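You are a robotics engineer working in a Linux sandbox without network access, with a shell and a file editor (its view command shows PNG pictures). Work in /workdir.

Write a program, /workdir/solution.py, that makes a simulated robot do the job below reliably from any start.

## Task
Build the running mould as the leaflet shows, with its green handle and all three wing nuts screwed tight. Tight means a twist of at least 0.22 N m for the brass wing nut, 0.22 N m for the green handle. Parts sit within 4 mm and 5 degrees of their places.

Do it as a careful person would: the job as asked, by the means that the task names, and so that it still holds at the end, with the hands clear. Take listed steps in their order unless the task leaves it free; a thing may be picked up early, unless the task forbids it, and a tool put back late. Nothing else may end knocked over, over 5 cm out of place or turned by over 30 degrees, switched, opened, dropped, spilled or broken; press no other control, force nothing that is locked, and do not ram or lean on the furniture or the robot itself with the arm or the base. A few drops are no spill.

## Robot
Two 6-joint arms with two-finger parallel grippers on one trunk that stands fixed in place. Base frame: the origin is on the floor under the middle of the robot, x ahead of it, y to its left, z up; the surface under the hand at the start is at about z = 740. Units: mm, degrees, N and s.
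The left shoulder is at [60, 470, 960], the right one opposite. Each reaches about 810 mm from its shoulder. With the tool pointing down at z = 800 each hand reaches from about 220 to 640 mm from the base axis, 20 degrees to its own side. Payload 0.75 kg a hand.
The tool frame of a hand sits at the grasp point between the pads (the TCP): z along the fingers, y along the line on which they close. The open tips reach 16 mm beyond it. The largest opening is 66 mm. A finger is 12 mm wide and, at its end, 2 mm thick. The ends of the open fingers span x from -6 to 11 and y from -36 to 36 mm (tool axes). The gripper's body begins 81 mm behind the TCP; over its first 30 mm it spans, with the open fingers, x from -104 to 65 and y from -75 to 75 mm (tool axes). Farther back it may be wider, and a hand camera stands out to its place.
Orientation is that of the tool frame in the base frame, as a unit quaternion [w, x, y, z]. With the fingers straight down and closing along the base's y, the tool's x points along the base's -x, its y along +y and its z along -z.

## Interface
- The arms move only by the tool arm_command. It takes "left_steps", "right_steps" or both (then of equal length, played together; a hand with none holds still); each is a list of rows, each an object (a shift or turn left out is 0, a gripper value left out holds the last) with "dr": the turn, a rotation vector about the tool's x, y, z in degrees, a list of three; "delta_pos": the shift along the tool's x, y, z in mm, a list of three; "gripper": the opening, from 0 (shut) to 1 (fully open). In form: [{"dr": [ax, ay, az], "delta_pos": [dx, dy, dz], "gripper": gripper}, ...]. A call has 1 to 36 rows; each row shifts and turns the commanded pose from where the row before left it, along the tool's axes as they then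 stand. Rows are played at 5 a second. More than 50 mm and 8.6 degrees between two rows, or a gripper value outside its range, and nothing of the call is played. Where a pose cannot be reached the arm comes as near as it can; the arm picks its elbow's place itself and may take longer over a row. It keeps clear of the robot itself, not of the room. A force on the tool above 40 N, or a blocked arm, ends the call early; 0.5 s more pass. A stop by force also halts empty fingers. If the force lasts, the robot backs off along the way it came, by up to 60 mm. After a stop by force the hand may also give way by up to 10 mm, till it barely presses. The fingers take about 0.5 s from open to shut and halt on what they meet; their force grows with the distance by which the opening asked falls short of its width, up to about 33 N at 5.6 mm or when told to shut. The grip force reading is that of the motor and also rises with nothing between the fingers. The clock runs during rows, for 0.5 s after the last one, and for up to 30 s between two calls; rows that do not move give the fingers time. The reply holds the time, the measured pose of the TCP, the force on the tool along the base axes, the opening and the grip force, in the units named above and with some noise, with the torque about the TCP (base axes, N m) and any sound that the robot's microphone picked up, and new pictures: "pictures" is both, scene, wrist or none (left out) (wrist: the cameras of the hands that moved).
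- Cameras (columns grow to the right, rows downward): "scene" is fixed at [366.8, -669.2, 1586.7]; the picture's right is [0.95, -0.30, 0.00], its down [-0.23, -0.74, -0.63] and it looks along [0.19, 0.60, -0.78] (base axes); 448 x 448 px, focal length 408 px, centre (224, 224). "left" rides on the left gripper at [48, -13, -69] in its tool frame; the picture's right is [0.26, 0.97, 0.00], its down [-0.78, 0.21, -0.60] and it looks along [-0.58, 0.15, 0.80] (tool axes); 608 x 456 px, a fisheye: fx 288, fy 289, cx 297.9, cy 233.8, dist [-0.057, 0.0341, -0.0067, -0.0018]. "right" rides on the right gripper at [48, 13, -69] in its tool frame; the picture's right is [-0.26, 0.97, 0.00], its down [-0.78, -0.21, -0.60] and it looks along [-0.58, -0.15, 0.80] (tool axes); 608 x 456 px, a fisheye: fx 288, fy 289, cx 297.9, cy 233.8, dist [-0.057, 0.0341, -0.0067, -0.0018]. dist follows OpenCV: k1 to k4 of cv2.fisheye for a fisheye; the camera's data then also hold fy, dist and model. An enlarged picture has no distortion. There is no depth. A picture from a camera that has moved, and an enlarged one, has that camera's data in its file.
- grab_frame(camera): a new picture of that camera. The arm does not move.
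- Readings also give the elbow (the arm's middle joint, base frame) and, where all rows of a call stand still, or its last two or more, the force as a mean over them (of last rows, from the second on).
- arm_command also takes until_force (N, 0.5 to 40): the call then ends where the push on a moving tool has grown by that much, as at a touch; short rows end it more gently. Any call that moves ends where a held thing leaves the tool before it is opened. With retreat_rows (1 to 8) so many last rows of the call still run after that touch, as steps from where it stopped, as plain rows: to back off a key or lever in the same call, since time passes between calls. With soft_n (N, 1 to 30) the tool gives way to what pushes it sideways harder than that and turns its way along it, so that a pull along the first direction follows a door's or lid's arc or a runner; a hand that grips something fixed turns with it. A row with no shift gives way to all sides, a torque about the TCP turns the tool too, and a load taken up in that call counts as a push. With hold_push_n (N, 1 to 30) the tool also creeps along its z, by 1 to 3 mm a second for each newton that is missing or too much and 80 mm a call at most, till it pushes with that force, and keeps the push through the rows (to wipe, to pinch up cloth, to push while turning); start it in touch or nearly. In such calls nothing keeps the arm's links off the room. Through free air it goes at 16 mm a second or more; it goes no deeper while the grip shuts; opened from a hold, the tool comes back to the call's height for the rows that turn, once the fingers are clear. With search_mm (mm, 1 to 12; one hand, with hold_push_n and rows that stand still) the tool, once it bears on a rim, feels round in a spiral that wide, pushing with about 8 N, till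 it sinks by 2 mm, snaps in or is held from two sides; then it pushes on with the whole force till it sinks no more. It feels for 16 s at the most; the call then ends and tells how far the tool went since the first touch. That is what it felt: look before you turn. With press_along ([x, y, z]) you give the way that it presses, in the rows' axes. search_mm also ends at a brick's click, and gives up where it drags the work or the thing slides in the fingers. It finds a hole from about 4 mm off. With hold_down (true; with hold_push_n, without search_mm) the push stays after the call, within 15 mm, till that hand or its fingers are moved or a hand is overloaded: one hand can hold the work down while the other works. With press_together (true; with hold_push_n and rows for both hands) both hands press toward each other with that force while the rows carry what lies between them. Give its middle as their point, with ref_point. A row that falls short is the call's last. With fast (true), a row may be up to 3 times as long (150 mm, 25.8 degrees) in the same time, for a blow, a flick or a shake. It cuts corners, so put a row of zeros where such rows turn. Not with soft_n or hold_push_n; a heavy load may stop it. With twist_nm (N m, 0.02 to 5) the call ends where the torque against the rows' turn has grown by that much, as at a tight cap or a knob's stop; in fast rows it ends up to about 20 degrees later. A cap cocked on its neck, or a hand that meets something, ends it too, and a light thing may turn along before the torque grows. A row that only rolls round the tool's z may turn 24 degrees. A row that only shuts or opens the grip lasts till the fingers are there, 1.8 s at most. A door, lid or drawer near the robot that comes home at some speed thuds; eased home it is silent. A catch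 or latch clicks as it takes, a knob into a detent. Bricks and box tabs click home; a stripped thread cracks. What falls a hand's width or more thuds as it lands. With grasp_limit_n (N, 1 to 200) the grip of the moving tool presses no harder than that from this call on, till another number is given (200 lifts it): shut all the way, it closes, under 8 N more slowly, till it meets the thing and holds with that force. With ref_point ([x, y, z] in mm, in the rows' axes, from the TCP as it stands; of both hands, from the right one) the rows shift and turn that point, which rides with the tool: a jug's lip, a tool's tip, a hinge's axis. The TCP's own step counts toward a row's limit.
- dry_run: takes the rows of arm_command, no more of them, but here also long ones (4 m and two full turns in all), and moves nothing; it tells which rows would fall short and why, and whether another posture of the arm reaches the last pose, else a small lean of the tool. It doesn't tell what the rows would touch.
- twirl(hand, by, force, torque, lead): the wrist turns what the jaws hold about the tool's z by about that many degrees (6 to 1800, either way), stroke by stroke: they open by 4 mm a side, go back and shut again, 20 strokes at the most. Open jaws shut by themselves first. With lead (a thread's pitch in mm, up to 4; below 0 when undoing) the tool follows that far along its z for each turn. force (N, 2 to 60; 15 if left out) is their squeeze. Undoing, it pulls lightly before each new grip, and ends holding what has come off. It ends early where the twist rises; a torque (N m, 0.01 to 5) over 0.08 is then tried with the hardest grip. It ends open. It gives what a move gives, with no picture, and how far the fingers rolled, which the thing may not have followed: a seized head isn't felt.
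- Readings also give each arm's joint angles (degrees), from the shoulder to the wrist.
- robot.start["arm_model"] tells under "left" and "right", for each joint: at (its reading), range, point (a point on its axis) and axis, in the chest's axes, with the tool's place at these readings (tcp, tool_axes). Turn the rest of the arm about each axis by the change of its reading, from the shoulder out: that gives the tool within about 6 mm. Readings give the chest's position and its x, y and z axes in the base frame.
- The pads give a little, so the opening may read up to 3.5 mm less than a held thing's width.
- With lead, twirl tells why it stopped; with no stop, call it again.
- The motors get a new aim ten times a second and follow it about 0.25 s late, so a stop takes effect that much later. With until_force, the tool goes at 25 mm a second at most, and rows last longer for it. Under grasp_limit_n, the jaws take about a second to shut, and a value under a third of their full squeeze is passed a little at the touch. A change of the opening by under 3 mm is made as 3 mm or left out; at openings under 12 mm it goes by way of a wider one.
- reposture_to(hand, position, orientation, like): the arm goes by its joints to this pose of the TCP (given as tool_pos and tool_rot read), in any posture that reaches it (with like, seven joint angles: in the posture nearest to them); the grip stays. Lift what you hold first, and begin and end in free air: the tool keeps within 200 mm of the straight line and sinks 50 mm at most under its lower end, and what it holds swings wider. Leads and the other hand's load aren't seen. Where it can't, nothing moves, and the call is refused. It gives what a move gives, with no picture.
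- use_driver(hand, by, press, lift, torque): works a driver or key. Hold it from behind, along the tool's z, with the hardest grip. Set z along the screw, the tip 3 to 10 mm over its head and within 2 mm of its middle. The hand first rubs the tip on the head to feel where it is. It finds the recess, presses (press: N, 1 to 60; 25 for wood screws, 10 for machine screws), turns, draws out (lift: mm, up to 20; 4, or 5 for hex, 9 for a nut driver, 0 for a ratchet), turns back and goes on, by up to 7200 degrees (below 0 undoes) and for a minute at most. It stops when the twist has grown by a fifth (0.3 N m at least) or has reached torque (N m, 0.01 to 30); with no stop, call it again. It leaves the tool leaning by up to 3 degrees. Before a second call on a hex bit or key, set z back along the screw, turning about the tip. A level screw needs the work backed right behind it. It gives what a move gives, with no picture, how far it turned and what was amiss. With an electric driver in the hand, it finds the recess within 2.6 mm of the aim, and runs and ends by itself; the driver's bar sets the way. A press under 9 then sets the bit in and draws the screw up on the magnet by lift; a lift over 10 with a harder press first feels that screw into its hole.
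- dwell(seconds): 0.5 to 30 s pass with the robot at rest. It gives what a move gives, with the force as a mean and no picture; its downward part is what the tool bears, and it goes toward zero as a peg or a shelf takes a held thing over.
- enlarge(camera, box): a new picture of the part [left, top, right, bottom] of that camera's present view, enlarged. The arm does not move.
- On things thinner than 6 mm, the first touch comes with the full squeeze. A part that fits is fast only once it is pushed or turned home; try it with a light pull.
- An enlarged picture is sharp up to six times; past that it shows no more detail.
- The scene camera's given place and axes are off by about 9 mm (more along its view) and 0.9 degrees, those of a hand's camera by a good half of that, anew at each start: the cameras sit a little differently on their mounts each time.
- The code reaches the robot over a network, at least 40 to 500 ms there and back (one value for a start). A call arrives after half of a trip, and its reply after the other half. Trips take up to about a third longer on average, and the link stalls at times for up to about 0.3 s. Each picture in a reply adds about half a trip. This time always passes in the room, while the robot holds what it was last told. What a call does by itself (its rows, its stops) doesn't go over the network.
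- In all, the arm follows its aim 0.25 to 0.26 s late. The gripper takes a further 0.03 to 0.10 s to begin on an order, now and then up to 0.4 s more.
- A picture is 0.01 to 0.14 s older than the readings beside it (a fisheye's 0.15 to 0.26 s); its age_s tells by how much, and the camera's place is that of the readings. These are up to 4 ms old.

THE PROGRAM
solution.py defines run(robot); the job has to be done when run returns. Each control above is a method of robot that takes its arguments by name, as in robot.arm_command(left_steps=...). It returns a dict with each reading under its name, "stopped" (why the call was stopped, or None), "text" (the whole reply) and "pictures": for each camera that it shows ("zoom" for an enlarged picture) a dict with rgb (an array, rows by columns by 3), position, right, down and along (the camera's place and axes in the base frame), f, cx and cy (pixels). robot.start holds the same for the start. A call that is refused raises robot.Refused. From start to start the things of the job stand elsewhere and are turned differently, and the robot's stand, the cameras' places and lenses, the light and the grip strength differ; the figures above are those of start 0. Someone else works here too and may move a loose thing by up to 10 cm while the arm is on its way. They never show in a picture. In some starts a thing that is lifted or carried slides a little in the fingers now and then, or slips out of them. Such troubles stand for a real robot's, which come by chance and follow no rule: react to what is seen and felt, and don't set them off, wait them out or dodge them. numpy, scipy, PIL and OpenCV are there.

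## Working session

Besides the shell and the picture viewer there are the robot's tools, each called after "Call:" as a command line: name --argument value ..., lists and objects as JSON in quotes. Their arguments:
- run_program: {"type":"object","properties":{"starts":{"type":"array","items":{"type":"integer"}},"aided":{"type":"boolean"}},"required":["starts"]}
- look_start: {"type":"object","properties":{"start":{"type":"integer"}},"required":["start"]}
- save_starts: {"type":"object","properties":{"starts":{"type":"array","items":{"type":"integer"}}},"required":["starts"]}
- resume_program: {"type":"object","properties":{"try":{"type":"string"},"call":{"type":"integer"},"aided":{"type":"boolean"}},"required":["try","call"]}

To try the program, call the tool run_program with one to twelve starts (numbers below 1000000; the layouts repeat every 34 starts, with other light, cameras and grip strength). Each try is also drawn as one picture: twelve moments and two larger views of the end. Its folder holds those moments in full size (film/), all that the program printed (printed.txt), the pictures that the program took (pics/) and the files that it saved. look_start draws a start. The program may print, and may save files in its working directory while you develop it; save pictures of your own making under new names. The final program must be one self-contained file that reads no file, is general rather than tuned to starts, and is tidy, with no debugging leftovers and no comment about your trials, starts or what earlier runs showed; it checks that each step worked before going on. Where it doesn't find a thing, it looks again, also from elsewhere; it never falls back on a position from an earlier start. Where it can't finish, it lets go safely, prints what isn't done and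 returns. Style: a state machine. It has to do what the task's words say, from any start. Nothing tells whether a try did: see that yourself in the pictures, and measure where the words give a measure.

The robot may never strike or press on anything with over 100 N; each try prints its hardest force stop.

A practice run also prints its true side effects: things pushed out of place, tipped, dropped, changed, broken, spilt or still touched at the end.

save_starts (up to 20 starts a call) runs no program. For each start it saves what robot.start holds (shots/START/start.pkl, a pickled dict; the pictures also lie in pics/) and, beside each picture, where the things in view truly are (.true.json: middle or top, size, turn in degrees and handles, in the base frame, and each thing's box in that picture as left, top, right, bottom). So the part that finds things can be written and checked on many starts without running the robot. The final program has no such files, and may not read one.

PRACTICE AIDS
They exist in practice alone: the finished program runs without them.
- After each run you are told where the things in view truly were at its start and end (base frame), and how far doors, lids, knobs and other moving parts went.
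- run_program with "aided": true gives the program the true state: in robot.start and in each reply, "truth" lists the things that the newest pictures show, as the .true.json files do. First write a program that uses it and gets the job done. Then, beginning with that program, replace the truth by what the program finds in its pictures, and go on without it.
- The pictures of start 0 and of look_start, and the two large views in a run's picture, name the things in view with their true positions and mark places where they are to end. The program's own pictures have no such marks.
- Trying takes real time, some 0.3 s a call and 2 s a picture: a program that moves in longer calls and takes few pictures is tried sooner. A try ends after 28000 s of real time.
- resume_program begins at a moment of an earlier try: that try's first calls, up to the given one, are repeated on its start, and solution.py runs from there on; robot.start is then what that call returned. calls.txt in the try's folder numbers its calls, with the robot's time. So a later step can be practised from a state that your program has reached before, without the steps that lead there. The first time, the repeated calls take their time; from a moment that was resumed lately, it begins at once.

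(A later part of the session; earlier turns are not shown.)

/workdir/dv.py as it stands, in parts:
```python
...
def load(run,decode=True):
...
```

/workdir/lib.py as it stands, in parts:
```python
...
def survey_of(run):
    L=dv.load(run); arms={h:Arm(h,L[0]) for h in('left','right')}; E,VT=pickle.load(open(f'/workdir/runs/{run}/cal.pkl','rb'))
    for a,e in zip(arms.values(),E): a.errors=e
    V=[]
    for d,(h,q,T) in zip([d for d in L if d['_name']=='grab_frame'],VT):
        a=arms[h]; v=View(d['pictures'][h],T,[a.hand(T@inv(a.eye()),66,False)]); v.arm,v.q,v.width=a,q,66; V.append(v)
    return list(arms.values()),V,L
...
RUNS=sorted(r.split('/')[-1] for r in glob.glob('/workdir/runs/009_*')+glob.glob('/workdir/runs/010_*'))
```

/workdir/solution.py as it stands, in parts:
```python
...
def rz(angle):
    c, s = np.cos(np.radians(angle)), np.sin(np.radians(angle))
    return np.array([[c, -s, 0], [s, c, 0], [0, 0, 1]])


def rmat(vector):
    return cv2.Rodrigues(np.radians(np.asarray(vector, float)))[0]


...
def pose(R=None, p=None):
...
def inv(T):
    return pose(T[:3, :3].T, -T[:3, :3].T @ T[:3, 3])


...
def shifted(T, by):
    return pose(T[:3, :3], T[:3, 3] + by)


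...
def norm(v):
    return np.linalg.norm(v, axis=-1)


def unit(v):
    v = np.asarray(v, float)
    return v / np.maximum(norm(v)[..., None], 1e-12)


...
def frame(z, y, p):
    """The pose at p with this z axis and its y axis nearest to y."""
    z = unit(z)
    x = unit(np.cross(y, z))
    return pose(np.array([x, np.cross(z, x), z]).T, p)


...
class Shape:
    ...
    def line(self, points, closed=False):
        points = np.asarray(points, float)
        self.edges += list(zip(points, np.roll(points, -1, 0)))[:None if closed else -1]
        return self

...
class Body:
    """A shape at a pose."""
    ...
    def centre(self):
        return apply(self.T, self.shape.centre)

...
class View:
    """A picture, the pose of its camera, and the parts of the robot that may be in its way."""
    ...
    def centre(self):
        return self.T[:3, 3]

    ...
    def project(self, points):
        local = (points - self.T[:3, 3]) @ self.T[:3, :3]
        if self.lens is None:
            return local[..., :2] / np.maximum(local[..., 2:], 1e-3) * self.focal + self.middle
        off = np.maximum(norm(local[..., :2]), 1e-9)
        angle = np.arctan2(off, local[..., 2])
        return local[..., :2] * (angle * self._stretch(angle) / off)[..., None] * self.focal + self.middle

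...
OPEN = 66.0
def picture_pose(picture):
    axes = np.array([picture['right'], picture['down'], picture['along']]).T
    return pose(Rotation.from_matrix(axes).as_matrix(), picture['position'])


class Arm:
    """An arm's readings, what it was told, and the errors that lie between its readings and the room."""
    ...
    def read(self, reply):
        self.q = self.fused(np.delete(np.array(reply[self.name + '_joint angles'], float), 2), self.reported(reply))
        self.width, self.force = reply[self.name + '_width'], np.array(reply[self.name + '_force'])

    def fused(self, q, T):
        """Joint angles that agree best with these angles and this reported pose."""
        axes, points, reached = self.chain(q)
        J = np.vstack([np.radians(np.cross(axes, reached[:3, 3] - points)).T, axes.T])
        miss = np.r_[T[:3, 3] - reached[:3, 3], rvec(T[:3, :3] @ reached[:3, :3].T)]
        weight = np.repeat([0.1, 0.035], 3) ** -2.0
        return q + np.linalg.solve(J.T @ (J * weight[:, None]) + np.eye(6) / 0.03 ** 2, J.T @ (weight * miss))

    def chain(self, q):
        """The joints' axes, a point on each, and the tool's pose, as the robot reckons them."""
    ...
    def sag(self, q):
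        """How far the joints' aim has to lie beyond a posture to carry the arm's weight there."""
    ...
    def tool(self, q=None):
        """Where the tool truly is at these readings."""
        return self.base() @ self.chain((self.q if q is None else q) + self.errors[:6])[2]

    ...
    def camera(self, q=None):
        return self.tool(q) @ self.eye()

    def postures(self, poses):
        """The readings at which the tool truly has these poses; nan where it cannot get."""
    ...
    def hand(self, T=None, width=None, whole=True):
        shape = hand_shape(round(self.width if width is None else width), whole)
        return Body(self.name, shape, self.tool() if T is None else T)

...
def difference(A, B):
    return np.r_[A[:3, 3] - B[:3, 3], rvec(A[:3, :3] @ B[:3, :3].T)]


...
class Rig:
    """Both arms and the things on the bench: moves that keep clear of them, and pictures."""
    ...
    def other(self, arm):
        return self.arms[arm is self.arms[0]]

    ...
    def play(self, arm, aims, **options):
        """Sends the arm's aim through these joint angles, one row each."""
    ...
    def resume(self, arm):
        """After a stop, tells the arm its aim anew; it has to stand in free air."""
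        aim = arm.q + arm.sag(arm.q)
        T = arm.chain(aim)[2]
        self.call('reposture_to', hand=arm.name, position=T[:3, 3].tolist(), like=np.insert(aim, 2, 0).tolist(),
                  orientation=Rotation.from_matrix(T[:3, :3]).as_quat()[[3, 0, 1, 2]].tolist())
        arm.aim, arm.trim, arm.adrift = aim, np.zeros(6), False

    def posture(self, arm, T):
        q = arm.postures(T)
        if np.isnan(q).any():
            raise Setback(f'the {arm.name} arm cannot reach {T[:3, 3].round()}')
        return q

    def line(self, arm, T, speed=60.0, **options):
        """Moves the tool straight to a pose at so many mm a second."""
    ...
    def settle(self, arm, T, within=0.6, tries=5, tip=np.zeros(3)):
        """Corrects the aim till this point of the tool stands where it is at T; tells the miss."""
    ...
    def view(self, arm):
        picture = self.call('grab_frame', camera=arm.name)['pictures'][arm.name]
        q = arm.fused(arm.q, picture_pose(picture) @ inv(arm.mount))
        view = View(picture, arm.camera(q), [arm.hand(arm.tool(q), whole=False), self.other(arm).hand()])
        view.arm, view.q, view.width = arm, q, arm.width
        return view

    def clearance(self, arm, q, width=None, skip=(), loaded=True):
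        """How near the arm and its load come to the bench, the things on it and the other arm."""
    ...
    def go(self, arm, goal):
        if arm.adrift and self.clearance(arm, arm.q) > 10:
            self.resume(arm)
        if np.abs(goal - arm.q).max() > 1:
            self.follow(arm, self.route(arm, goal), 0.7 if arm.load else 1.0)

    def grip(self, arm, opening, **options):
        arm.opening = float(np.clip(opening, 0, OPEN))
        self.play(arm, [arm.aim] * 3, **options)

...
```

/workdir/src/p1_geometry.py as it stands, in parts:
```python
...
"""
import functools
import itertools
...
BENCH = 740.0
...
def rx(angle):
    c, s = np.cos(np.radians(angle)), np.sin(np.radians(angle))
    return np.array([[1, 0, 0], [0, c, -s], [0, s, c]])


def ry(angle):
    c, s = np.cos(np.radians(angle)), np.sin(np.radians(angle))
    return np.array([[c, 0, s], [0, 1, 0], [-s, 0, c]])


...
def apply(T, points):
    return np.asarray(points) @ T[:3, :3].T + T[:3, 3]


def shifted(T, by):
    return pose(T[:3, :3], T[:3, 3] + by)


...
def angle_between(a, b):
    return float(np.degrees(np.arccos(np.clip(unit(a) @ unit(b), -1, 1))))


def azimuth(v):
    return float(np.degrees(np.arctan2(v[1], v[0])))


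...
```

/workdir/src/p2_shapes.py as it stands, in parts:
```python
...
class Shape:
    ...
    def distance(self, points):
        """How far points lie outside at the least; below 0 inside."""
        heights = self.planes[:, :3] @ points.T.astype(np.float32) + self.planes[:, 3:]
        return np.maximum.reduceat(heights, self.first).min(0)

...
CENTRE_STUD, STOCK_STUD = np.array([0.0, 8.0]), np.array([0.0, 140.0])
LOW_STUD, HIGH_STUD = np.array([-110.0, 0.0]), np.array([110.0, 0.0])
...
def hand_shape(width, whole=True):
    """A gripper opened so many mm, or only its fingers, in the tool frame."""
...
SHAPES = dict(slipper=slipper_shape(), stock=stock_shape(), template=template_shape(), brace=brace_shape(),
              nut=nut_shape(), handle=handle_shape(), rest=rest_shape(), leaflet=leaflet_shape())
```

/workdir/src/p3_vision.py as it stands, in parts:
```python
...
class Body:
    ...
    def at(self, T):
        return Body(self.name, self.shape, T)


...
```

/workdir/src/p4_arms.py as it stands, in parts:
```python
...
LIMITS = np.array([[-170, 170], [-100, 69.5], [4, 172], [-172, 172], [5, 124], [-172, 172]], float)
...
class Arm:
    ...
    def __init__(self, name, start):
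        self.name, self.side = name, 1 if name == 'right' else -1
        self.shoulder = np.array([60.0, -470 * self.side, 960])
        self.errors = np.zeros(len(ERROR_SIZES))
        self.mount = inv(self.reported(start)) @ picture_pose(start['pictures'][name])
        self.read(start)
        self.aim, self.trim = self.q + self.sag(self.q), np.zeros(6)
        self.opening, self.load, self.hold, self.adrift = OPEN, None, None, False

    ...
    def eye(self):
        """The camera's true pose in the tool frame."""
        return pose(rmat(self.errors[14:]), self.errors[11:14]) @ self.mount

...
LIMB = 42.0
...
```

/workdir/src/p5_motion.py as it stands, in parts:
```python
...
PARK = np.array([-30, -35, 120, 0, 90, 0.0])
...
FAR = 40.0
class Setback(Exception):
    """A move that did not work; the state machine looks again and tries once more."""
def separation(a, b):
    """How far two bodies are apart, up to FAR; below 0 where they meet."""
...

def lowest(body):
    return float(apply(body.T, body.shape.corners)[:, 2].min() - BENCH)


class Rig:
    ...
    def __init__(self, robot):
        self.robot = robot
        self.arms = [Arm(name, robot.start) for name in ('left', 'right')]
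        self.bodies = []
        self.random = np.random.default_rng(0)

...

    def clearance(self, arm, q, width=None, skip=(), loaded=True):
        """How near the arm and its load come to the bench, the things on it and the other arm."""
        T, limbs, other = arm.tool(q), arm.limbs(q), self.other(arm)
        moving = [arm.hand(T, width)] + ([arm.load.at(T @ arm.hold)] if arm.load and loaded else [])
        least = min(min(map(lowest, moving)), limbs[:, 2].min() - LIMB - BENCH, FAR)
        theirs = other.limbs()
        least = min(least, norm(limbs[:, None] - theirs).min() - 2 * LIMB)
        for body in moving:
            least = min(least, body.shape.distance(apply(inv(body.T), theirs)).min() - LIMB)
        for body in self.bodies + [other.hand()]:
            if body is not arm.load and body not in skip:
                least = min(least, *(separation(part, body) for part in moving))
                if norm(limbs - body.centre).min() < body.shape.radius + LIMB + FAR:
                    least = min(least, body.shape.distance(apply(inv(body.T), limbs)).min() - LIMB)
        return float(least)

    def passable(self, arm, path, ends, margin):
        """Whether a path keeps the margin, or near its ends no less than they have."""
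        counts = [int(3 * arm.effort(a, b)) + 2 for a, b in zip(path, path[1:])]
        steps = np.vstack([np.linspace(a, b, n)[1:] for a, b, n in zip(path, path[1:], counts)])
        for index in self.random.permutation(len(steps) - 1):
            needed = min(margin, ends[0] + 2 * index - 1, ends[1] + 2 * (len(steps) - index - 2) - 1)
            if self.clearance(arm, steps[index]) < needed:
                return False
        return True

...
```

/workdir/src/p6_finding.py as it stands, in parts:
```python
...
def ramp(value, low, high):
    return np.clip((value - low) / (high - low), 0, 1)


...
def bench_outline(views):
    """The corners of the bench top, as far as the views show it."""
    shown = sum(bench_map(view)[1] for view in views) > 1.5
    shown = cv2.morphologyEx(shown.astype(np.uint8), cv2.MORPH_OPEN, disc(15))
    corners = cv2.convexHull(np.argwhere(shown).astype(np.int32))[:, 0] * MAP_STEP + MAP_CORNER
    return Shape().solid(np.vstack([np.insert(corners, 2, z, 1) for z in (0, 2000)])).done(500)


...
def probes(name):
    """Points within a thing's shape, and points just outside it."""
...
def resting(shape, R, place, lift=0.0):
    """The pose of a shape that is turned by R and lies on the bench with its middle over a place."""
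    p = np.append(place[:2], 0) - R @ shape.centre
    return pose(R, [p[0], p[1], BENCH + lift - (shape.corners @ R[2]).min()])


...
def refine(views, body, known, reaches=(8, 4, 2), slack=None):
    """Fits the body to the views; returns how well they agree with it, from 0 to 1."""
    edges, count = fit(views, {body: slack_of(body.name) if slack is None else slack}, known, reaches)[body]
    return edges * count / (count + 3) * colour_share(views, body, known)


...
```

```bash
cd /workdir && cat runs/001_start0/solution.py | head -40; ls runs/005_start3/pics runs/004_start0/pics | head -80
```

```text
import numpy as np
from PIL import Image
def run(robot):
    print({k:(v if k!='pictures' else None) for k,v in robot.start.items()})
    print([m for m in dir(robot) if not m.startswith('_')])
    for i,box in enumerate([[220,70,435,285],[250,90,330,170],[290,110,370,190],[330,140,410,220],[220,130,300,210],[260,160,340,240],[300,190,380,270],[160,160,270,260],[120,110,220,190],[200,265,310,375]]):
        r=robot.enlarge(camera='scene',box=box)
        p=r['pictures']['zoom']
        print({k:(v if k!='rgb' else v.shape) for k,v in p.items()})
    print(r['text'])
    r=robot.enlarge(camera='right',box=[300,260,490,445])
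    r=robot.enlarge(camera='left',box=[100,255,280,435])
runs/004_start0/pics:
000_left.json
000_left.png
000_right.json
000_right.png
000_scene.json
000_scene.png
002_left.json
002_left.png
003_zoom.json
003_zoom.png
005_left.json
005_left.png
006_zoom.json
006_zoom.png
009_left.json
009_left.png
010_zoom.json
010_zoom.png
012_left.json
012_left.png
013_zoom.json
013_zoom.png
016_left.json
016_left.png
017_zoom.json
017_zoom.png
019_left.json
019_left.png
020_zoom.json
020_zoom.png
023_left.json
023_left.png
024_zoom.json
024_zoom.png
027_right.json
027_right.png
028_zoom.json
028_zoom.png
031_right.json
031_right.png
032_zoom.json
032_zoom.png
034_right.json
034_right.png
035_zoom.json
035_zoom.png
038_right.json
038_right.png
039_zoom.json
039_zoom.png
041_right.json
041_right.png
043_zoom.json
043_zoom.png
045_right.json
045_right.png
046_zoom.json
046_zoom.png
049_right.json
049_right.png
050_zoom.json
050_zoom.png
052_right.json
052_right.png
053_zoom.json
053_zoom.png
056_right.json
056_right.png
057_zoom.json
057_zoom.png
059_right.json
059_right.png
060_zoom.json
060_zoom.png
063_right.json
063_right.png
064_zoom.json
064_zoom.png
065_right.json
```

View /workdir/runs/001_start0/pics/001_zoom.png

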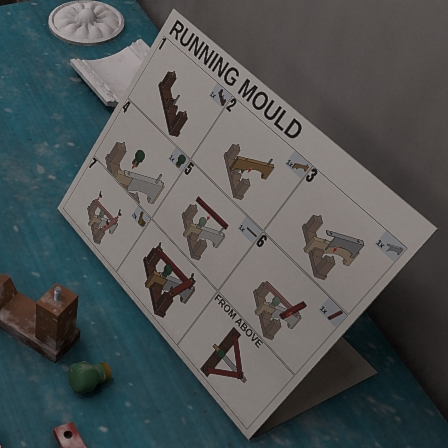

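```bash
cd /workdir && export OMP_NUM_THREADS=1 && tail -3 runs/010_start3/calls.txt && cat > t1.py <<'E'
from lib import *
for run in RUNS:
    D=pickle.load(open(f'tmp/det_{run}.pkl','rb')); s=run[4:]+': '
    for n,T in D:
        c=apply(T,SHAPES[n].centre)
        if n=='leaflet': continue
        a=azimuth(T[:3,2]) if n in('nut','handle') else azimuth(T[:3,0]) if n!='template' else azimuth(T[:3,1])
        s+=f'{n[:4]}({c[0]:.0f},{c[1]:.0f},{a:.0f}) '
    print(s)
E
python t1.py; sed -n 1,12p runs/010_start3/calls.txt; cat runs/010_start3/printed.txt | head
```

```text
68 125.7 s arm_command
69 125.8 s grab_frame
70 132.2 s arm_command
start0: stoc(483,216,-78) slip(545,11,-57) brac(479,-278,-96) brac(582,-302,-85) temp(457,310,-3) rest(458,312,88) hand(621,-148,-169) nut(676,-380,95) nut(369,-420,-156) nut(365,56,167) 
start1: stoc(528,224,-70) slip(343,26,-105) brac(571,-389,40) brac(537,52,3) temp(361,392,-0) rest(366,392,90) hand(430,-224,-146) nut(475,-62,-150) nut(309,-314,-32) nut(572,-83,110) 
start11: stoc(478,425,-93) slip(440,-46,62) brac(540,201,147) brac(655,-202,13) temp(374,254,-69) rest(437,504,-90) hand(301,-166,-76) nut(581,-43,87) nut(472,-285,-92) nut(297,-58,-17) 
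start13: stoc(532,133,-125) slip(434,-35,177) brac(518,-380,-70) brac(609,-90,87) temp(622,375,-9) rest(549,295,-87) hand(394,-273,-2) nut(420,-112,57) nut(417,-494,121) nut(467,-221,171) 
start17: stoc(464,263,-95) slip(436,92,-179) brac(230,-288,-80) brac(507,-277,-146) temp(352,389,81) rest(484,378,-98) hand(562,-419,-115) nut(476,-383,-7) nut(427,-114,-15) nut(368,-351,-23) 
start20: stoc(515,327,-85) slip(416,66,-89) brac(561,98,-112) brac(521,-143,-4) temp(506,277,5) rest(432,455,91) hand(313,-258,176) nut(456,-268,37) nut(333,-357,-82) nut(332,-159,-62) 
start24: stoc(399,317,-124) slip(485,89,-54) brac(524,-246,4) brac(271,20,-92) temp(412,559,-2) rest(391,445,-91) hand(316,-302,61) nut(468,-393,-13) nut(429,-178,-115) nut(443,-108,-113) 
start27: stoc(458,179,-95) slip(483,111,177) brac(331,-115,99) brac(541,-309,169) temp(497,-78,-104) rest(443,299,90) hand(556,-232,-51) nut(356,-288,31) nut(373,-469,10) nut(314,-377,-29) 
start3: stoc(594,119,-118) slip(385,19,77) brac(590,-456,-52) brac(615,-123,-62) temp(621,411,-102) rest(577,298,77) hand(435,-367,-121) nut(442,-299,97) nut(364,-380,-97) nut(461,-239,151) 
start30: stoc(435,272,-105) slip(392,7,-94) brac(486,-7,-105) brac(440,-327,-98) temp(368,574,-175) rest(358,436,122) hand(590,-104,-31) nut(272,96,113) nut(287,-341,20) nut(328,-75,-8) 
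start33: stoc(513,199,-91) slip(465,26,123) brac(545,-419,-79) brac(504,-245,-178) temp(430,424,63) rest(569,330,129) hand(524,-183,-13) nut(362,-298,-73) nut(384,-406,82) nut(324,-416,-40) 
start5: stoc(464,148,-96) slip(501,-66,-99) brac(399,-111,-82) brac(617,-262,-101) temp(519,246,40) rest(419,277,-76) hand(548,-382,-87) nut(277,-135,-136) nut(406,-395,-14) nut(310,-196,96) 
start7: stoc(436,119,-88) slip(348,-49,105) brac(705,-326,96) brac(350,-335,-74) temp(432,272,178) rest(484,351,90) hand(613,-451,177) nut(457,-373,-65) nut(464,-35,-63) nut(440,-214,-8) 
start9: stoc(468,297,-88) slip(479,114,80) brac(668,-111,-107) brac(715,-250,180) temp(626,562,15) rest(636,401,115) hand(602,-419,-179) nut(385,-190,-89) nut(597,-313,-116) nut(463,-119,-28) 
1 5.0 s arm_command
2 8.7 s arm_command
3 12.5 s arm_command
4 13.6 s arm_command
5 13.7 s grab_frame
6 16.7 s arm_command
7 17.8 s arm_command
8 18.0 s grab_frame
9 20.9 s arm_command
10 21.9 s arm_command
11 22.1 s grab_frame
12 27.0 s arm_command
True [0.23 0.04]
```

```bash
cd /workdir && cat > src/p7_planning.py <<'E'
# ---------------------------------------------------------------- grasps and the order of moves

class Grasp:
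    """The tool's pose in a part's frame. Only a final grasp can put the part in its place."""

    def __init__(self, contact, approach, closing, depth, width, final, cost):
        self.T = frame(approach, closing, contact) @ pose(None, [-PAD_X, 0, depth - TIP])
        self.width, self.final, self.cost = width, final, cost
        self.opening = min(width + 17, OPEN)


TIP, PAD_X = 16.0, 3.0


def fan(contact, approach, closing, depth, width, tilts, final=False, cost=0.0):
    """Grasps at one place, tilted about the line on which the fingers close, either way round."""
    return [Grasp(contact, rmat(tilt * closing) @ approach, way * closing, depth, width, final, cost + abs(tilt) / 200)
            for tilt in tilts for way in (1, -1)]


TILTS = (0, -15, 15, -30, 30, -45, 45, -57, 57)
GRASPS = dict(
    slipper=fan([4, 0, 10], -Z, Y, 5, 50, TILTS, True) + fan([19, 0, 29], -Z, Y, 7, 44, TILTS, True, 0.2),
    stock=fan([0, 60, 58], -Z, X, 12, 18, TILTS, True)
    + [g for side in (-X, X) for g in fan([0, 83, 52.5], side, Z, 5, 35, (0, -30, 30), cost=0.5)],
    brace=fan([0, 0, 8], -Z, Y, 4.5, 24, TILTS[:5], True) + fan([0, 0, 8.5], -Z, Y, 4, 24, TILTS[5:], True)
    + [g for side in (-Y, Y) for g in fan([30, 0, 5.8], side, Z, 7, 11.6, (0, -30, 30), cost=0.5)],
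    nut=fan([0, 0, 15], -Z, X, 9, 41, [0], True) + fan([0, 0, 14.6], -Z, X, 3.6, 41, (-45, 45, -135, 135))
    + fan([0, 0, 14.6], -Z, X, 4.5, 41, (-65, 65, -90, 90, -115, 115)) + fan([0, 0, 14.6], -Z, X, 3, 41, (-35, 35, -145, 145), cost=0.3),
    handle=fan([0, 0, 30], -Z, X, 9, 36, [0], True) + fan([0, 0, 30], -Z, X, 8, 36, (-22, 22, -38, 38, -52, 52, -77, 77, -105, 105, -125, 125)),
    template=[g for y in (60, 82, 104) for g in fan([0, y, 64], -Z, X, 6, 23, TILTS, True, abs(y - 82) / 100)]
    + [g for y, z in ((62, 51.7), (83, 52.5), (104, 51.7)) for g in fan([10.5, y, z], -X, Z, 7, 40, (0, -20, 20, -40, 40))]
    + [g for y in (55, 82, 109) for g in fan([-10.5, y, 64], X, Z, 9, 16, (0, -20, 20, -40, 40), cost=abs(y - 82) / 100)]
    + [g for y in (60, 104) for g in fan([0, y, 62], Z, X, 5, 23, (0, -20, 20, -40, 40))])


def way_in(T):
    """The direction in which open fingers come down on a part without touching it."""
    return unit(T[..., :3, 1] * T[..., 2:3, 1] - Z)
E
cat > src/dev1.py <<'E'
import pickle, time, io, base64, zlib
np.set_printoptions(precision=2,suppress=True,linewidth=170)
class _P(pickle.Pickler):
    def persistent_id(s,o):
        if isinstance(o,type) and globals().get(o.__name__) is o and o.__module__==Arm.__module__: return ('g',o.__name__)
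        if isinstance(o,Log): return ('robot',0)
        if isinstance(o,View): return ('view',0)
        if isinstance(o,Shape):
            for k,v in SHAPES.items():
                if v is o: return ('shape',k)
class _U(pickle.Unpickler):
    def persistent_load(s,p): return globals()[p[1]] if p[0]=='g' else s.robot if p[0]=='robot' else None if p[0]=='view' else SHAPES[p[1]]
def freeze(o):
    f=io.BytesIO(); _P(f).dump(o); return zlib.compress(f.getvalue())
def thaw(b,robot):
    u=_U(io.BytesIO(zlib.decompress(b))); u.robot=robot; return u.load()
class Log:
    def __init__(s,robot,n=0):
        s.r=robot; s.n=n; s.Refused=robot.Refused; s.start=robot.start; s.rig=None; s.add('start',{},robot.start,None)
    def add(s,name,kw,r,state):
        d={k:v for k,v in r.items() if k not in('pictures','text')}; d['_before']=state
        if name not in ('arm_command','grab_frame') or r.get('stopped') or len(kw)>1: d['text']=r.get('text')
        d['pictures']={c:{k:(v if k!='rgb' else cv2.imencode('.png',v)[1]) for k,v in p.items()} for c,p in (r.get('pictures') or {}).items()}
        with open('log.pkl','ab') as f: pickle.dump((s.n,name,kw,d),f)
        s.n+=1; s.last=r
    def __getattr__(s,name):
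        def f(**kw):
            state=freeze(s.rig) if s.rig else None
            r=getattr(s.r,name)(**kw); s.add(name,kw,r,state); return r
        return f
def restore(robot,cls=None):
    robot=Log(robot,CALL); rig=thaw(base64.b64decode(STATE),robot); robot.rig=rig
    if cls: rig.__class__=cls
    for a in rig.arms: a.read(robot.start)
    return rig
def say(rig,*a): print(f'[{rig.robot.n-1} t={rig.robot.last.get("t")}]',*a)
def finish(rig): rig.robot.dwell(seconds=0.5)
E
cat > mk.py <<'E'
"""python mk.py exp.py RUN CALL : builds solution.py that resumes with the state after that call"""
from lib import *
exp,run,call=sys.argv[1],sys.argv[2],int(sys.argv[3])
L=dv.load(run,False)
nxt=[d for d in L if d['_n']==call+1 and d.get('_before')]
if nxt: st=nxt[0]['_before']
else:
    assert call==70
    A,V,L=survey_of(run); rig=Rig.__new__(Rig); rig.robot=Log.__new__(Log); rig.arms=A; rig.random=np.random.default_rng(0)
    rig.bodies=[Body(n,SHAPES[n],T) for n,T in pickle.load(open(f'tmp/det_{run}.pkl','rb'))]
    for a in A: a.read(L[70]); a.aim=a.q+a.sag(a.q); a.adrift=True
    st=freeze(rig)
src=''.join(open(f).read() for f in sorted(glob.glob('src/p[1-9]*.py')))+open('src/dev1.py').read()
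open('solution.py','w').write(src+f'CALL={call}\nSTATE={base64.b64encode(st)!r}\n'+''.join(open(f).read() for f in exp.split(',')))
print(len(st),'bytes of state')
E
cat >> lib.py <<'E'
exec(open('/workdir/src/dev1.py').read())
def state_at(L,n):
    """the rig as it was before call n"""
    return thaw([d for d in L if d['_n']==n][0]['_before'],None)
def view_at(L,n):
    d=[d for d in L if d['_n']==n][0]; rig=thaw(d['_before'],None); h=d['_kw']['camera']; arm=[a for a in rig.arms if a.name==h][0]
    if 'left_tool_pos' in d: arm.read(d)
    if d['_name']=='grab_frame':
        p=d['pictures'][h]; q=arm.fused(arm.q,picture_pose(p)@inv(arm.mount)); v=View(p,arm.camera(q),[arm.hand(arm.tool(q),whole=False),rig.other(arm).hand()])
    else:
        p=d['pictures']['zoom']; q=arm.q; v=View(p,arm.camera(q)@inv(arm.chain(q)[2]@arm.mount)@picture_pose(p),[arm.hand(arm.tool(q),whole=False),rig.other(arm).hand()])
    v.arm,v.q,v.width=arm,q,arm.width
    return v,rig
E
cat > src/x0.py <<'E'
def nearest(rig,name,p): return min((b for b in rig.bodies if b.name==name),key=lambda b:norm(b.centre[:2]-p))
def zoom(rig,arm,p,r):
    cam=arm.camera(); v=View(dict(rgb=np.zeros((456,608,3)),f=288,cx=298,cy=234,dist=[-0.057,0.0341,-0.0067,-0.0018]),cam)
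    u=v.project(p); h=288*r/norm(p-cam[:3,3]); box=np.clip([u[0]-h,u[1]-h,u[0]+h,u[1]+h],0,[607,455,607,455])
    pic=rig.call('enlarge',camera=arm.name,box=[int(b) for b in box])['pictures']['zoom']
    return View(pic,arm.camera()@inv(arm.chain(arm.q)[2]@arm.mount)@picture_pose(pic),[arm.hand(whole=False)])
def rest_of(rig,b): return [o for o in rig.bodies if o is not b]
def xlook(rig,arm,b,slack=None):
    rig.play(arm,[arm.aim]*2); v=rig.view(arm); old=b.T; s=refine([v],b,rest_of(rig,b),slack=slack)
    say(rig,'look',b.name,f'{s:.2f}',difference(b.T,old),b.centre); return v
def xpick(rig,arm,b,g,rise=45,**opt):
    T=b.T@g.T; rig.grip(arm,g.opening); rig.go(arm,rig.posture(arm,shifted(T,-rise*way_in(T)))); xlook(rig,arm,b)
    T=b.T@g.T; N=shifted(T,-14*way_in(T)); rig.line(arm,N); say(rig,'near',difference(arm.tool(),N)); m=rig.settle(arm,N); say(rig,'settled',m,difference(arm.tool(),N),arm.trim)
    xlook(rig,arm,b); T=b.T@g.T
    rig.line(arm,T,30); say(rig,'down',difference(arm.tool(),T)); m=rig.settle(arm,T,0.8,2); say(rig,'settled',m,difference(arm.tool(),T))
    rig.grip(arm,0,**opt); say(rig,'gripped',arm.width,rig.robot.last[arm.name+'_grip_force'],difference(arm.tool(),T),arm.force)
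    arm.load,arm.hold=b,inv(g.T); H=inv(arm.tool())@b.T; arm.hold=pose(arm.hold[:3,:3],[H[0,3],arm.hold[1,3],H[2,3]]) if b.name in('nut','handle') else H
    rig.line(arm,shifted(arm.tool(),rise*Z)); xinspect(rig,arm)
def xinspect(rig,arm):
    b=arm.load; rig.play(arm,[arm.aim]*2); v=rig.view(arm); b.T=arm.tool(v.q)@arm.hold; old=arm.hold
    s=refine([v],b,rest_of(rig,b),slack=np.array([2,2,2,4,4,4.])); arm.hold=inv(arm.tool(v.q))@b.T
    say(rig,'inspect',b.name,f'{s:.2f}',difference(arm.hold,old),arm.width); return v
def xput(rig,arm,P,rise=45,press=1.0):
    b=arm.load; T=P@inv(arm.hold); rig.go(arm,rig.posture(arm,shifted(T,rise*Z))); xinspect(rig,arm)
    T=P@inv(arm.hold); N=shifted(T,6*Z); rig.line(arm,N); m=rig.settle(arm,N); say(rig,'settled',m,difference(arm.tool(),N))
    rig.line(arm,shifted(T,-press*Z),15); say(rig,'down',difference(arm.tool(),T),arm.force)
    b.T=P; xrelease(rig,arm,rise); xlook(rig,arm,b)
def xrelease(rig,arm,rise=45):
    rig.grip(arm,min(arm.width+17,66)); arm.load=None; rig.line(arm,shifted(arm.tool(),-rise*way_in(arm.tool())))
def best(rig,arm,P,gs,skip=()):
    o=[]
    for g in gs:
        for p in (P if isinstance(P,list) else [P]):
            q=arm.postures(p@g.T); q2=arm.postures(shifted(p@g.T,50*Z))
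            if np.isnan(q+q2).any(): continue
            c=rig.clearance(arm,q,g.opening,skip=skip,loaded=False)
            if c>0.3: o.append((abs(q[3])/200+abs(q[5])/300+g.cost+max(0,30-q[4])/20,g,p))
    o.sort(key=lambda t:t[0]); return o[0][1],o[0][2]
E
cat > src/x1.py <<'E'
def run(robot):
    rig=restore(robot); L,R=rig.arms; rig.resume(R)
    nut=nearest(rig,'nut',[467,-221]); G=GRASPS['nut']
    g,_=best(rig,R,nut.T,G[2:6],[nut]); xpick(rig,R,nut,g); zoom(rig,R,nut.centre,30)
    _,P=best(rig,R,[resting(nut.shape,rz(y),[467,-221]) for y in range(0,360,15)],[g],[nut]); xput(rig,R,P)
    g,_=best(rig,R,nut.T,G[:2],[nut]); xpick(rig,R,nut,g); zoom(rig,R,nut.centre,30)
    finish(rig)
E
export OMP_NUM_THREADS=1; python mk.py src/x0.py,src/x1.py 010_start13 70
```

```text
2613 bytes of state
```

Call:
resume_program --try "010_start13" --call 70 --aided true

```text
start 13: the program crashed; ended at 145 s after 1 calls; force stops 0; side effects: none; picture: runs/011_start13/film.png
truly, at the start (base frame, mm): mould slipper middle [434.0, -39.0, 791.0], turned 177.0 degrees; mould stock middle [534.0, 129.0, 791.0], turned -126.0 degrees; zinc template middle [626.0, 369.0, 744.0], turned -99.0 degrees; red brace middle [609.0, -95.0, 746.0], turned -93.0 degrees; red brace middle [515.0, -384.0, 746.0], turned 110.0 degrees; green handle middle [389.0, -276.0, 757.0], turned 180.0 degrees; brass wing nut middle [466.0, -225.0, 748.0], turned -99.0 degrees; brass wing nut middle [419.0, -116.0, 748.0], turned 147.0 degrees; brass wing nut middle [413.0, -498.0, 748.0], turned -149.0 degrees
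truly, at the end (base frame, mm): mould slipper middle [434.0, -39.0, 791.0], turned 177.0 degrees; mould stock middle [534.0, 129.0, 791.0], turned -126.0 degrees; zinc template middle [626.0, 369.0, 744.0], turned -99.0 degrees; red brace middle [609.0, -95.0, 746.0], turned -93.0 degrees; red brace middle [515.0, -384.0, 746.0], turned 110.0 degrees; green handle middle [389.0, -276.0, 757.0], turned 180.0 degrees; brass wing nut middle [466.0, -225.0, 748.0], turned -99.0 degrees; brass wing nut middle [419.0, -116.0, 748.0], turned 147.0 degrees; brass wing nut middle [413.0, -498.0, 748.0], turned -149.0 degrees
Traceback (most recent call last):
  File "solution.py", line 1213, in run
    g,_=best(rig,R,nut.T,G[2:6],[nut]); xpick(rig,R,nut,g); zoom(rig,R,nut.centre,30)
        ~~~~^^^^^^^^^^^^^^^^^^^^^^^^^^
  File "solution.py", line 1209, in best
    o.sort(key=lambda t:t[0]); return o[0][1],o[0][2]
                                      ~^^^
IndexError: list index out of range
```

```bash
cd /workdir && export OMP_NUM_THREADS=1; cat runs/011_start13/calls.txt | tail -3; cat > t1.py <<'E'
from lib import *
exec(open('src/x0.py').read())
L=dv.load('011_start13',False); rig=thaw(L[1]['_before'],None); R=rig.arms[1]
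nut=nearest(rig,'nut',[467,-221]); print(nut.T)
for g in GRASPS['nut'][2:6]:
    T=nut.T@g.T; q=R.postures(T); print(T[:3,2],q,lowest(R.hand(T,g.opening)))
    if not np.isnan(q).any(): print([(b.name,round(separation(R.hand(T,g.opening),b),1)) for b in rig.bodies])
E
python t1.py
```

```text
69 136.9 s grab_frame
70 143.5 s arm_command
71 144.4 s reposture_to
[[  -0.15    0.04   -0.99  476.87]
 [  -0.99   -0.01    0.15 -222.61]
 [  -0.      1.      0.04  747.33]
 [   0.      0.      0.      1.  ]]
[ 0.67 -0.1  -0.73] [ 45.75  36.57 114.6  -87.55  34.28 -48.47] 1.5698772186236738
[('leaflet', 40.0), ('stock', 40.0), ('slipper', 40.0), ('brace', 32.0), ('brace', 40.0), ('template', 40.0), ('rest', 40.0), ('handle', -4.1), ('nut', 27.5), ('nut', 40.0), ('nut', 8.0)]
[ 0.67 -0.1  -0.73] [ 45.2   36.13 114.14 -86.67  34.04 129.9 ] 1.5698772186237875
[('leaflet', 40.0), ('stock', 40.0), ('slipper', 40.0), ('brace', 30.4), ('brace', 40.0), ('template', 40.0), ('rest', 40.0), ('handle', -0.7), ('nut', 29.3), ('nut', 40.0), ('nut', 8.0)]
[ 0.73 -0.11  0.68] [nan nan nan nan nan nan] -190.54553350407855
[ 0.73 -0.11  0.68] [nan nan nan nan nan nan] -133.2834177778018
```

```bash
cd /workdir && python - <<'E'
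s=open('src/p5_motion.py').read()
a=s.index('    def clearance(self, arm, q, width=None'); b=s.index('    def passable(')
s=s[:a]+'''    def room(self, arm, q, moving, skip=()):
        """How near the arm and these bodies that move with it come to the things on the bench."""
        limbs = arm.limbs(q)
        least = min(limbs[:, 2].min() - LIMB - BENCH, FAR)
        for body in self.bodies:
            if body not in skip:
                least = min(least, *(separation(part, body) for part in moving), limb_gap(limbs, body))
        return float(least)

    def clearance(self, arm, q):
        """How near the arm and its load come to the bench, the things on it and the other arm."""
        T, other = arm.tool(q), self.other(arm)
        moving = [arm.hand(T)] + ([arm.load.at(T @ arm.hold)] if arm.load else [])
        return min(self.room(arm, q, moving, [arm.load]), *map(lowest, moving), arm_gap(arm, q, moving, other, other.q))

'''+s[b:]
s=s.replace('''def lowest(body):''','''def limb_gap(limbs, body):
    if norm(limbs - body.centre).min() > body.shape.radius + LIMB + FAR:
        return FAR
    return float(body.shape.distance(apply(inv(body.T), limbs)).min() - LIMB)


def arm_gap(arm, q, moving, other, their_q):
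    """How near an arm and the bodies that move with it come to the other arm."""
    limbs, theirs, their_hand = arm.limbs(q), other.limbs(their_q), other.hand(other.tool(their_q))
    return min(norm(limbs[:, None] - theirs).min() - 2 * LIMB, limb_gap(limbs, their_hand),
               *(min(limb_gap(theirs, body), separation(body, their_hand)) for body in moving))


def lowest(body):''')
s=s.replace("        self.bodies = []\n","        self.bodies, self.reserved, self.bench = [], [], None\n")
open('src/p5_motion.py','w').write(s)
s=open('src/p4_arms.py').read()
s=s.replace("self.opening, self.load, self.hold, self.adrift = OPEN, None, None, False","self.opening, self.adrift = OPEN, False\n        self.load = self.hold = self.grasp = None")
open('src/p4_arms.py','w').write(s)
s=open('src/p1_geometry.py').read()
s=s.replace('''    return pose(T[:3, :3], T[:3, 3] + by)
''','''    T = T.copy()
    T[..., :3, 3] += by
    return T
''')
open('src/p1_geometry.py','w').write(s)
E
cat >> src/p7_planning.py <<'E'


def backed(T, by):
    return shifted(T, -by * way_in(T))


RISE = 45.0
COMFORT = np.array([30, 9, 30, 50, 30, 45])


def strain(arm, tools):
    """How awkward it is for the arm to come down to these tool poses; inf where it cannot."""
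    q, above = arm.postures(tools), arm.postures(backed(tools, RISE))
    margin = np.minimum(q - LIMITS[:, 0], LIMITS[:, 1] - q)
    cost = (ramp(margin, COMFORT, 0) ** 2).sum(-1) + (np.abs(q - above).max(-1) / 40) ** 2 + (q[..., 3] / 170) ** 2
    return np.where(np.isfinite(cost) & (margin > 1.5).all(-1), cost, np.inf)


def aliases(body):
    """The poses that a part has as well; a round part's x axis is made level."""
    if body.name != 'handle':
        return np.array([body.T, body.T @ pose(rx(180), [0, 0, 11.6])][:2 if body.name == 'brace' else 1])
    axis = body.T[:3, 2]
    if axis[2] > 0.9:
        return np.array([body.T @ pose(rz(yaw)) for yaw in range(0, 180, 15)])
    return frame(axis, Z, body.T[:3, 3])[None]


GRID = 5.0


def free_room(bench, bodies):
    """Functions of places on the bench: how far from its rim, and how far from these bodies."""
    size = ((WORK_AREA[1] - WORK_AREA[0]) / GRID).astype(int) + 40

    def cells(points):
        return np.clip(np.rint((points[..., :2] - WORK_AREA[0]) / GRID).astype(np.int32) + 20, 0, size - 1)

    def distances(outlines, inside):
        free = np.full(size, 1 - inside, np.uint8)
        for outline in outlines:
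            cv2.fillConvexPoly(free, cv2.convexHull(cells(outline)[:, ::-1].copy()), inside)
        table = GRID * np.minimum(cv2.distanceTransform(free, cv2.DIST_L2, 5), 100)
        return lambda points: table[tuple(np.moveaxis(cells(points), -1, 0))]

    return distances([bench.corners], 1), distances([apply(body.T, body.shape.corners) for body in bodies], 0)


def spread(poses, points):
    """These points at each of these poses."""
    return points @ poses[:, :3, :3].transpose(0, 2, 1) + poses[:, None, :3, 3]


def lying_about(shape, turns, step):
    """Poses all over the near part of the bench."""
    places = np.mgrid[220:640:step, -560:561:step, :1].reshape(3, -1).T
    return np.vstack([shifted(np.repeat(resting(shape, R, np.zeros(2))[None], len(places), 0), places) for R in turns])


STABLE = dict(slipper=[np.eye(3)], stock=[np.eye(3)], brace=[np.eye(3)], nut=[np.eye(3), rx(90)],
              handle=[np.eye(3), rx(77)], template=[ry(90), ry(-69)])


def set_downs(rig, body):
    """Poses in which a part may be put down on the way, and a cost for the lack of room there."""
    poses = lying_about(body.shape, [rz(yaw) @ R for R in STABLE[body.name] for yaw in range(0, 360, 30)], 40)
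    rim, things = free_room(rig.bench, [other for other in rig.bodies + rig.reserved if other is not body])
    points = spread(poses, probes(body.name)[1][:30])
    rim, things = rim(points).min(1), things(points).min(1)
    cost = 1.5 * ramp(things, 100, 10) ** 2 + ramp(rim, 50, 10) ** 2
    return poses[(rim > 15) & (things > 15)], cost[(rim > 15) & (things > 15)]


@functools.cache
def meeting_poses(name):
    """Poses in the air between the arms, where one hand may take a part from the other."""
    turns = Rotation.random(900, rng=0).as_matrix()
    places = np.random.default_rng(0).uniform([300, -50, BENCH + 170], [460, 50, BENCH + 240], (len(turns), 3))
    return np.array([pose(R, p - R @ SHAPES[name].centre) for R, p in zip(turns, places)])


@functools.cache
def clash(giving, taking):
    """A cost for how close two hands come with these grasps on one part."""
    if giving.final or not taking.final:
        return np.inf
    giver, taker = (Body('', hand_shape(round(g.opening)), g.T) for g in (giving, taking))
    least = min(separation(giver.at(shifted(giver.T, -a * giver.T[:3, 2])), taker.at(shifted(taker.T, -b * taker.T[:3, 2])))
                for a, b in ((0, 0), (20, 0), (0, 20)))
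    return 2 * ramp(least, 25, 6) ** 2 if least > 6 else np.inf


START, GOAL, DOWN, AIR = range(4)
Step = collections.namedtuple('Step', 'arm kind T grasp')


class Plan:
    """The cheapest chain of grasps, set-downs and handovers that takes a part to one of its goals.

    Each step is an arm with a grasp on the part at a pose. Collisions are checked only along the
    cheapest chain, and then the search is repeated, till a chain holds.
    """

    def __init__(self, rig, body, goals=None, goal_costs=0.0):
        self.rig, self.body = rig, body
        self.holder = next((k for k, arm in enumerate(rig.arms) if arm.load is body), None)
        self.grasps = GRASPS[body.name] + [arm.grasp for arm in rig.arms if arm.load is body]
        downs, down_costs = set_downs(rig, body)
        groups = [aliases(body), downs if goals is None else np.array(goals), downs,
                  meeting_poses(body.name)[:0 if body.name in ('slipper', 'nut', 'handle') else None]]
        self.poses, self.kind = np.vstack(groups), np.repeat(range(4), [len(group) for group in groups])
        self.extra = np.zeros(len(self.poses))
        self.extra[self.kind == GOAL], self.extra[self.kind == DOWN] = down_costs if goals is None else goal_costs, down_costs
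        self.cost = np.full((2, len(self.poses), len(self.grasps)), np.inf, np.float32)
        for index, grasp in enumerate(self.grasps):
            tools = self.poses @ grasp.T
            heights = (tools[:, 2, :3] @ hand_shape(round(grasp.opening)).corners.T).min(1) + tools[:, 2, 3] - BENCH
            usable = (heights > 0.3) & ((self.kind == AIR) | (np.abs(tools[:, 2, 1]) < 0.75))
            usable &= (self.kind != GOAL) | grasp.final | (goals is None)
            for k, arm in enumerate(rig.arms):
                self.cost[k, usable, index] = strain(arm, tools[usable]) + grasp.cost
        self.checked = set()

    def cheapest(self):
        """The cheapest chain as far as is known: arm, pose and grasp of each step, as numbers."""
        count, cost = len(GRASPS[self.body.name]), self.cost
        ends, air = np.flatnonzero((self.kind == GOAL) | (self.kind == DOWN)), np.flatnonzero(self.kind == AIR)
        lying, holding = np.where(self.kind == GOAL, self.extra, np.inf), np.full(cost.shape[::2], np.inf)
        passing = np.full((2, len(self.grasps), count), np.inf)
        for (k, given), taken in itertools.product(np.argwhere(np.isfinite(cost[:, air]).any(1)), range(count)):
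            passing[k, given, taken] = 2 + clash(self.grasps[given], self.grasps[taken])
            if np.isfinite(passing[k, given, taken]):
                passing[k, given, taken] += (cost[k, air, given] + cost[1 - k, air, taken]).min()
        for _ in range(4):
            putting = (cost[:, ends] + lying[ends, None]).min(1)
            holding = np.minimum(putting, (passing + putting[::-1, None, :count]).min(2))
            lying = np.where(self.kind == GOAL, lying, self.extra + 2 + (cost + holding[:, None])[..., :count].min((0, 2)))

        def take(node):
            k, index = np.unravel_index((cost[:, node] + holding)[:, :count].argmin(), (2, count))
            return k, node, index

        if self.holder is None:
            chain = [take(lying[self.kind == START].argmin())]
            total = lying[chain[0][1]]
        else:
            chain, total = [(self.holder, 0, count)], holding[self.holder, count]
        while np.isfinite(total) and len(chain) < 12:
            k, _, index = chain[-1]
            if holding[k, index] < putting[k, index]:
                taken = (passing[k, index] + putting[1 - k, :count]).argmin()
                node = air[(cost[k, air, index] + cost[1 - k, air, taken]).argmin()]
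                chain += [(k, node, index), (1 - k, node, taken)]
                continue
            node = ends[(cost[k, ends, index] + lying[ends]).argmin()]
            chain.append((k, node, index))
            if self.kind[node] == GOAL:
                return chain[self.holder is not None:]
            chain.append(take(node))
        raise Setback(f'no way to move the {self.body.name}')

    def tightness(self, k, node, index):
        """A cost for how near the hand comes to other things in a step; inf if it is too near."""
        arm, grasp, least = self.rig.arms[k], self.grasps[index], FAR
        for back in (0, 20, RISE):
            T = backed(self.poses[node] @ grasp.T, back)
            q = arm.postures(T)
            if np.isnan(q).any():
                return np.inf
            least = min(least, self.rig.room(arm, q, [arm.hand(T, grasp.opening)], [self.body]) - back / 10)
        return 2 * ramp(least, 10, 1) ** 2 if least > 1 else np.inf

    def steps(self):
        for _ in range(150):
            chain, before = self.cheapest(), self.cost.copy()
            first = self.holder is None and not self.checked
            starts = [tuple(step) for step in np.argwhere(np.isfinite(self.cost[:, self.kind == START]))] if first else []
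            for step in set(chain + starts) - self.checked:
                self.cost[step] += self.tightness(*step)
                self.checked.add(step)
            for given, taken in zip(chain, chain[1:]):
                if self.kind[given[1]] == AIR == self.kind[taken[1]] and not self.can_meet(given, taken):
                    self.cost[:, given[1]] = np.inf
            if all(self.cost[step] < before[step] + 0.1 for step in chain):
                return [Step(self.rig.arms[k], self.kind[node], self.poses[node], self.grasps[index]) for k, node, index in chain]
        raise Setback(f'no free way to move the {self.body.name}')

    def can_meet(self, *steps):
        (giver, p), (taker, q) = ((self.rig.arms[k], self.rig.arms[k].postures(self.poses[node] @ self.grasps[index].T))
                                  for k, node, index in steps)
        return min(norm(giver.limbs(p)[:, None] - taker.limbs(q)).min() - 2 * LIMB, limb_gap(giver.limbs(p), taker.hand(taker.tool(q))),
                   limb_gap(taker.limbs(q), giver.hand(giver.tool(p)))) > 30


# ---------------------------------------------------------------- where the parts belong

def seat(stud, z, yaw=0.0, offset=0.0):
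    return pose(rz(yaw), [*stud, z]) @ pose(None, [offset, 0, 0])


def brace_seats(stud, z):
    return [seat((stud + STOCK_STUD) / 2, z, azimuth(STOCK_STUD - stud) + flip) for flip in (0, 180)]


def screw_seats(stud, z):
    return [seat(stud, z, yaw) for yaw in range(0, 360, 20)]
E
sed -i 's/^import functools/import collections\nimport functools/' src/p1_geometry.py
python - <<'E'
s=open('/workdir/mk.py').read()
s=s.replace("    for a in A: a.read","    rig.bench=bench_outline(V); rig.reserved=[]\n    for a in A: a.read")
open('/workdir/mk.py','w').write(s)
E
cat >> lib.py <<'E'
def rig_of(run):
    import os
    f=f'/workdir/tmp/rig_{run}.pkl'
    if not os.path.exists(f):
        A,V,L=survey_of(run); rig=Rig.__new__(Rig); rig.robot=Log.__new__(Log); rig.arms=A; rig.random=np.random.default_rng(0)
        rig.bodies=[Body(n,SHAPES[n],T) for n,T in pickle.load(open(f'/workdir/tmp/det_{run}.pkl','rb'))]
        rig.bench=bench_outline(V); rig.reserved=[]
        for a in A: a.read(L[70]); a.aim=a.q+a.sag(a.q); a.adrift=True
        open(f,'wb').write(freeze(rig))
    return thaw(open(f,'rb').read(),Log.__new__(Log))
def show(steps): return ' '.join(f"{s.arm.name[0]}{'SGDA'[s.kind]}({s.T[0,3]:.0f},{s.T[1,3]:.0f}|t{angle_between((s.T@s.grasp.T)[:3,2],-Z):.0f})" for s in steps)
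E
python - <<'E'
s=open('/workdir/mk.py').read()
a=s.index("    A,V,L=survey_of"); b=s.index("    st=freeze")
open('/workdir/mk.py','w').write(s[:a]+"    rig=rig_of(run)\n"+s[b:])
E
cat > t1.py <<'E'
from lib import *
for run in sys.argv[1:]:
    rig=rig_of(run); S=[b for b in rig.bodies if b.name=='slipper'][0].T; print(run,rig.bench.corners[:,:2].min(0),rig.bench.corners[:,:2].max(0))
    for b in rig.bodies:
        G=dict(nut=screw_seats(LOW_STUD,91)+screw_seats(HIGH_STUD,103),handle=screw_seats(CENTRE_STUD,84),stock=[seat(CENTRE_STUD,0)],template=[seat(CENTRE_STUD,0)],brace=brace_seats(LOW_STUD,72)).get(b.name)
        if not G: continue
        t=time.time()
        try: r=show(Plan(rig,b,[S@g for g in G]).steps())
        except Setback as e: r=e
        print(b.name,f'{time.time()-t:.1f}s',r)
E
export OMP_NUM_THREADS=1 OPENBLAS_NUM_THREADS=1; timeout 500 python t1.py 010_start13 010_start30
```

```text
010_start13 [ 218.75 -692.5 ] [898.75 602.5 ]
stock 0.4s lS(486,166|t0) lD(300,224|t0) lD(300,224|t45) lG(433,-43|t45)
brace 0.4s rS(518,-380|t0) rG(485,-107|t0)
brace 0.1s no way to move the brace
template 5.4s no way to move the template
handle 0.2s rS(373,-272|t39) rD(620,-560|t38) rD(620,-560|t0) rG(433,-43|t0)
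nut 0.2s rS(415,-120|t1) rD(625,-552|t0) rD(625,-552|t45) rD(340,-160|t45) rD(340,-160|t0) rG(324,-30|t0)
nut 0.1s rS(422,-503|t43) rD(340,120|t45) lD(340,120|t0) lG(324,-30|t0)
nut 0.2s rS(477,-223|t23) rD(308,125|t25) lD(308,125|t45) lD(420,520|t45) lD(420,520|t0) lG(324,-30|t0)
010_start30 [ 220. -595.] [898.75 697.5 ]
stock 0.1s lS(380,287|t15) lG(400,6|t15)
brace 0.1s lS(486,-7|t30) lG(466,56|t30)
brace 0.1s rS(440,-327|t0) rD(260,-120|t0) lD(260,-120|t15) lG(466,56|t15)
template 0.5s lS(436,580|t1) lA(397,101|t112) rA(397,101|t55) rG(400,6|t15)
handle 0.1s no way to move the handle
nut 0.2s lS(276,87|t2) lD(580,490|t0) lD(580,490|t45) lD(580,480|t45) lD(580,480|t0) lG(400,117|t0)
nut 0.1s rS(278,-344|t25) rD(580,-470|t25) rD(580,-470|t45) rD(500,-520|t45) rD(500,-520|t0) rG(383,-103|t0)
nut 0.2s lS(319,-74|t26) lD(580,490|t25) lD(580,490|t45) lD(580,480|t45) lD(580,480|t0) lG(400,117|t0)
```

```bash
cd /workdir && python - <<'E'
s=open('src/p7_planning.py').read()
s=s.replace("cost = 1.5 * ramp(things, 100, 10) ** 2 + ramp(rim, 50, 10) ** 2","cost = 1.5 * ramp(things, 100, 10) ** 2 + ramp(rim, 50, 10) ** 2 + norm(poses[:, :2, 3] - body.centre[:2]) / 700")
open('src/p7_planning.py','w').write(s)
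E
cat >> src/x0.py <<'E'
def show(steps): return ' '.join(f"{s.arm.name[0]}{'SGDA'[s.kind]}({s.T[0,3]:.0f},{s.T[1,3]:.0f}|t{angle_between((s.T@s.grasp.T)[:3,2],-Z):.0f})" for s in steps)
def held(arm,g):
    h=Grasp.__new__(Grasp); h.__dict__.update(g.__dict__); h.T=inv(arm.hold); arm.grasp=h
def xbring(rig,b,goals,pics=False):
    for _ in range(8):
        steps=Plan(rig,b,goals).steps(); s=steps[0]; say(rig,show(steps)); o=rig.other(s.arm)
        if s.kind==START:
            rig.go(o,PARK); b.T=s.T; xpick(rig,s.arm,b,s.grasp); held(s.arm,s.grasp)
            if pics: zoom(rig,s.arm,b.centre,32)
        elif s.kind==DOWN: xput(rig,s.arm,s.T)
        else: return steps
E
cat > src/x1.py <<'E'
def run(robot):
    rig=restore(robot); L,R=rig.arms; S=nearest(rig,'slipper',[0,0])
    nut=nearest(rig,'nut',[417,-494]); L.errors[0]+=0
    steps=xbring(rig,nut,[S.T@g for g in screw_seats(HIGH_STUD,103)],True); s=steps[0]
    rig.go(s.arm,rig.posture(s.arm,shifted(s.T@inv(s.arm.hold),25*Z))); xlook(rig,s.arm,S); xinspect(rig,s.arm)
    finish(rig)
E
export OMP_NUM_THREADS=1; python mk.py src/x0.py,src/x1.py 010_start13 70
```

```text
4008 bytes of state
```

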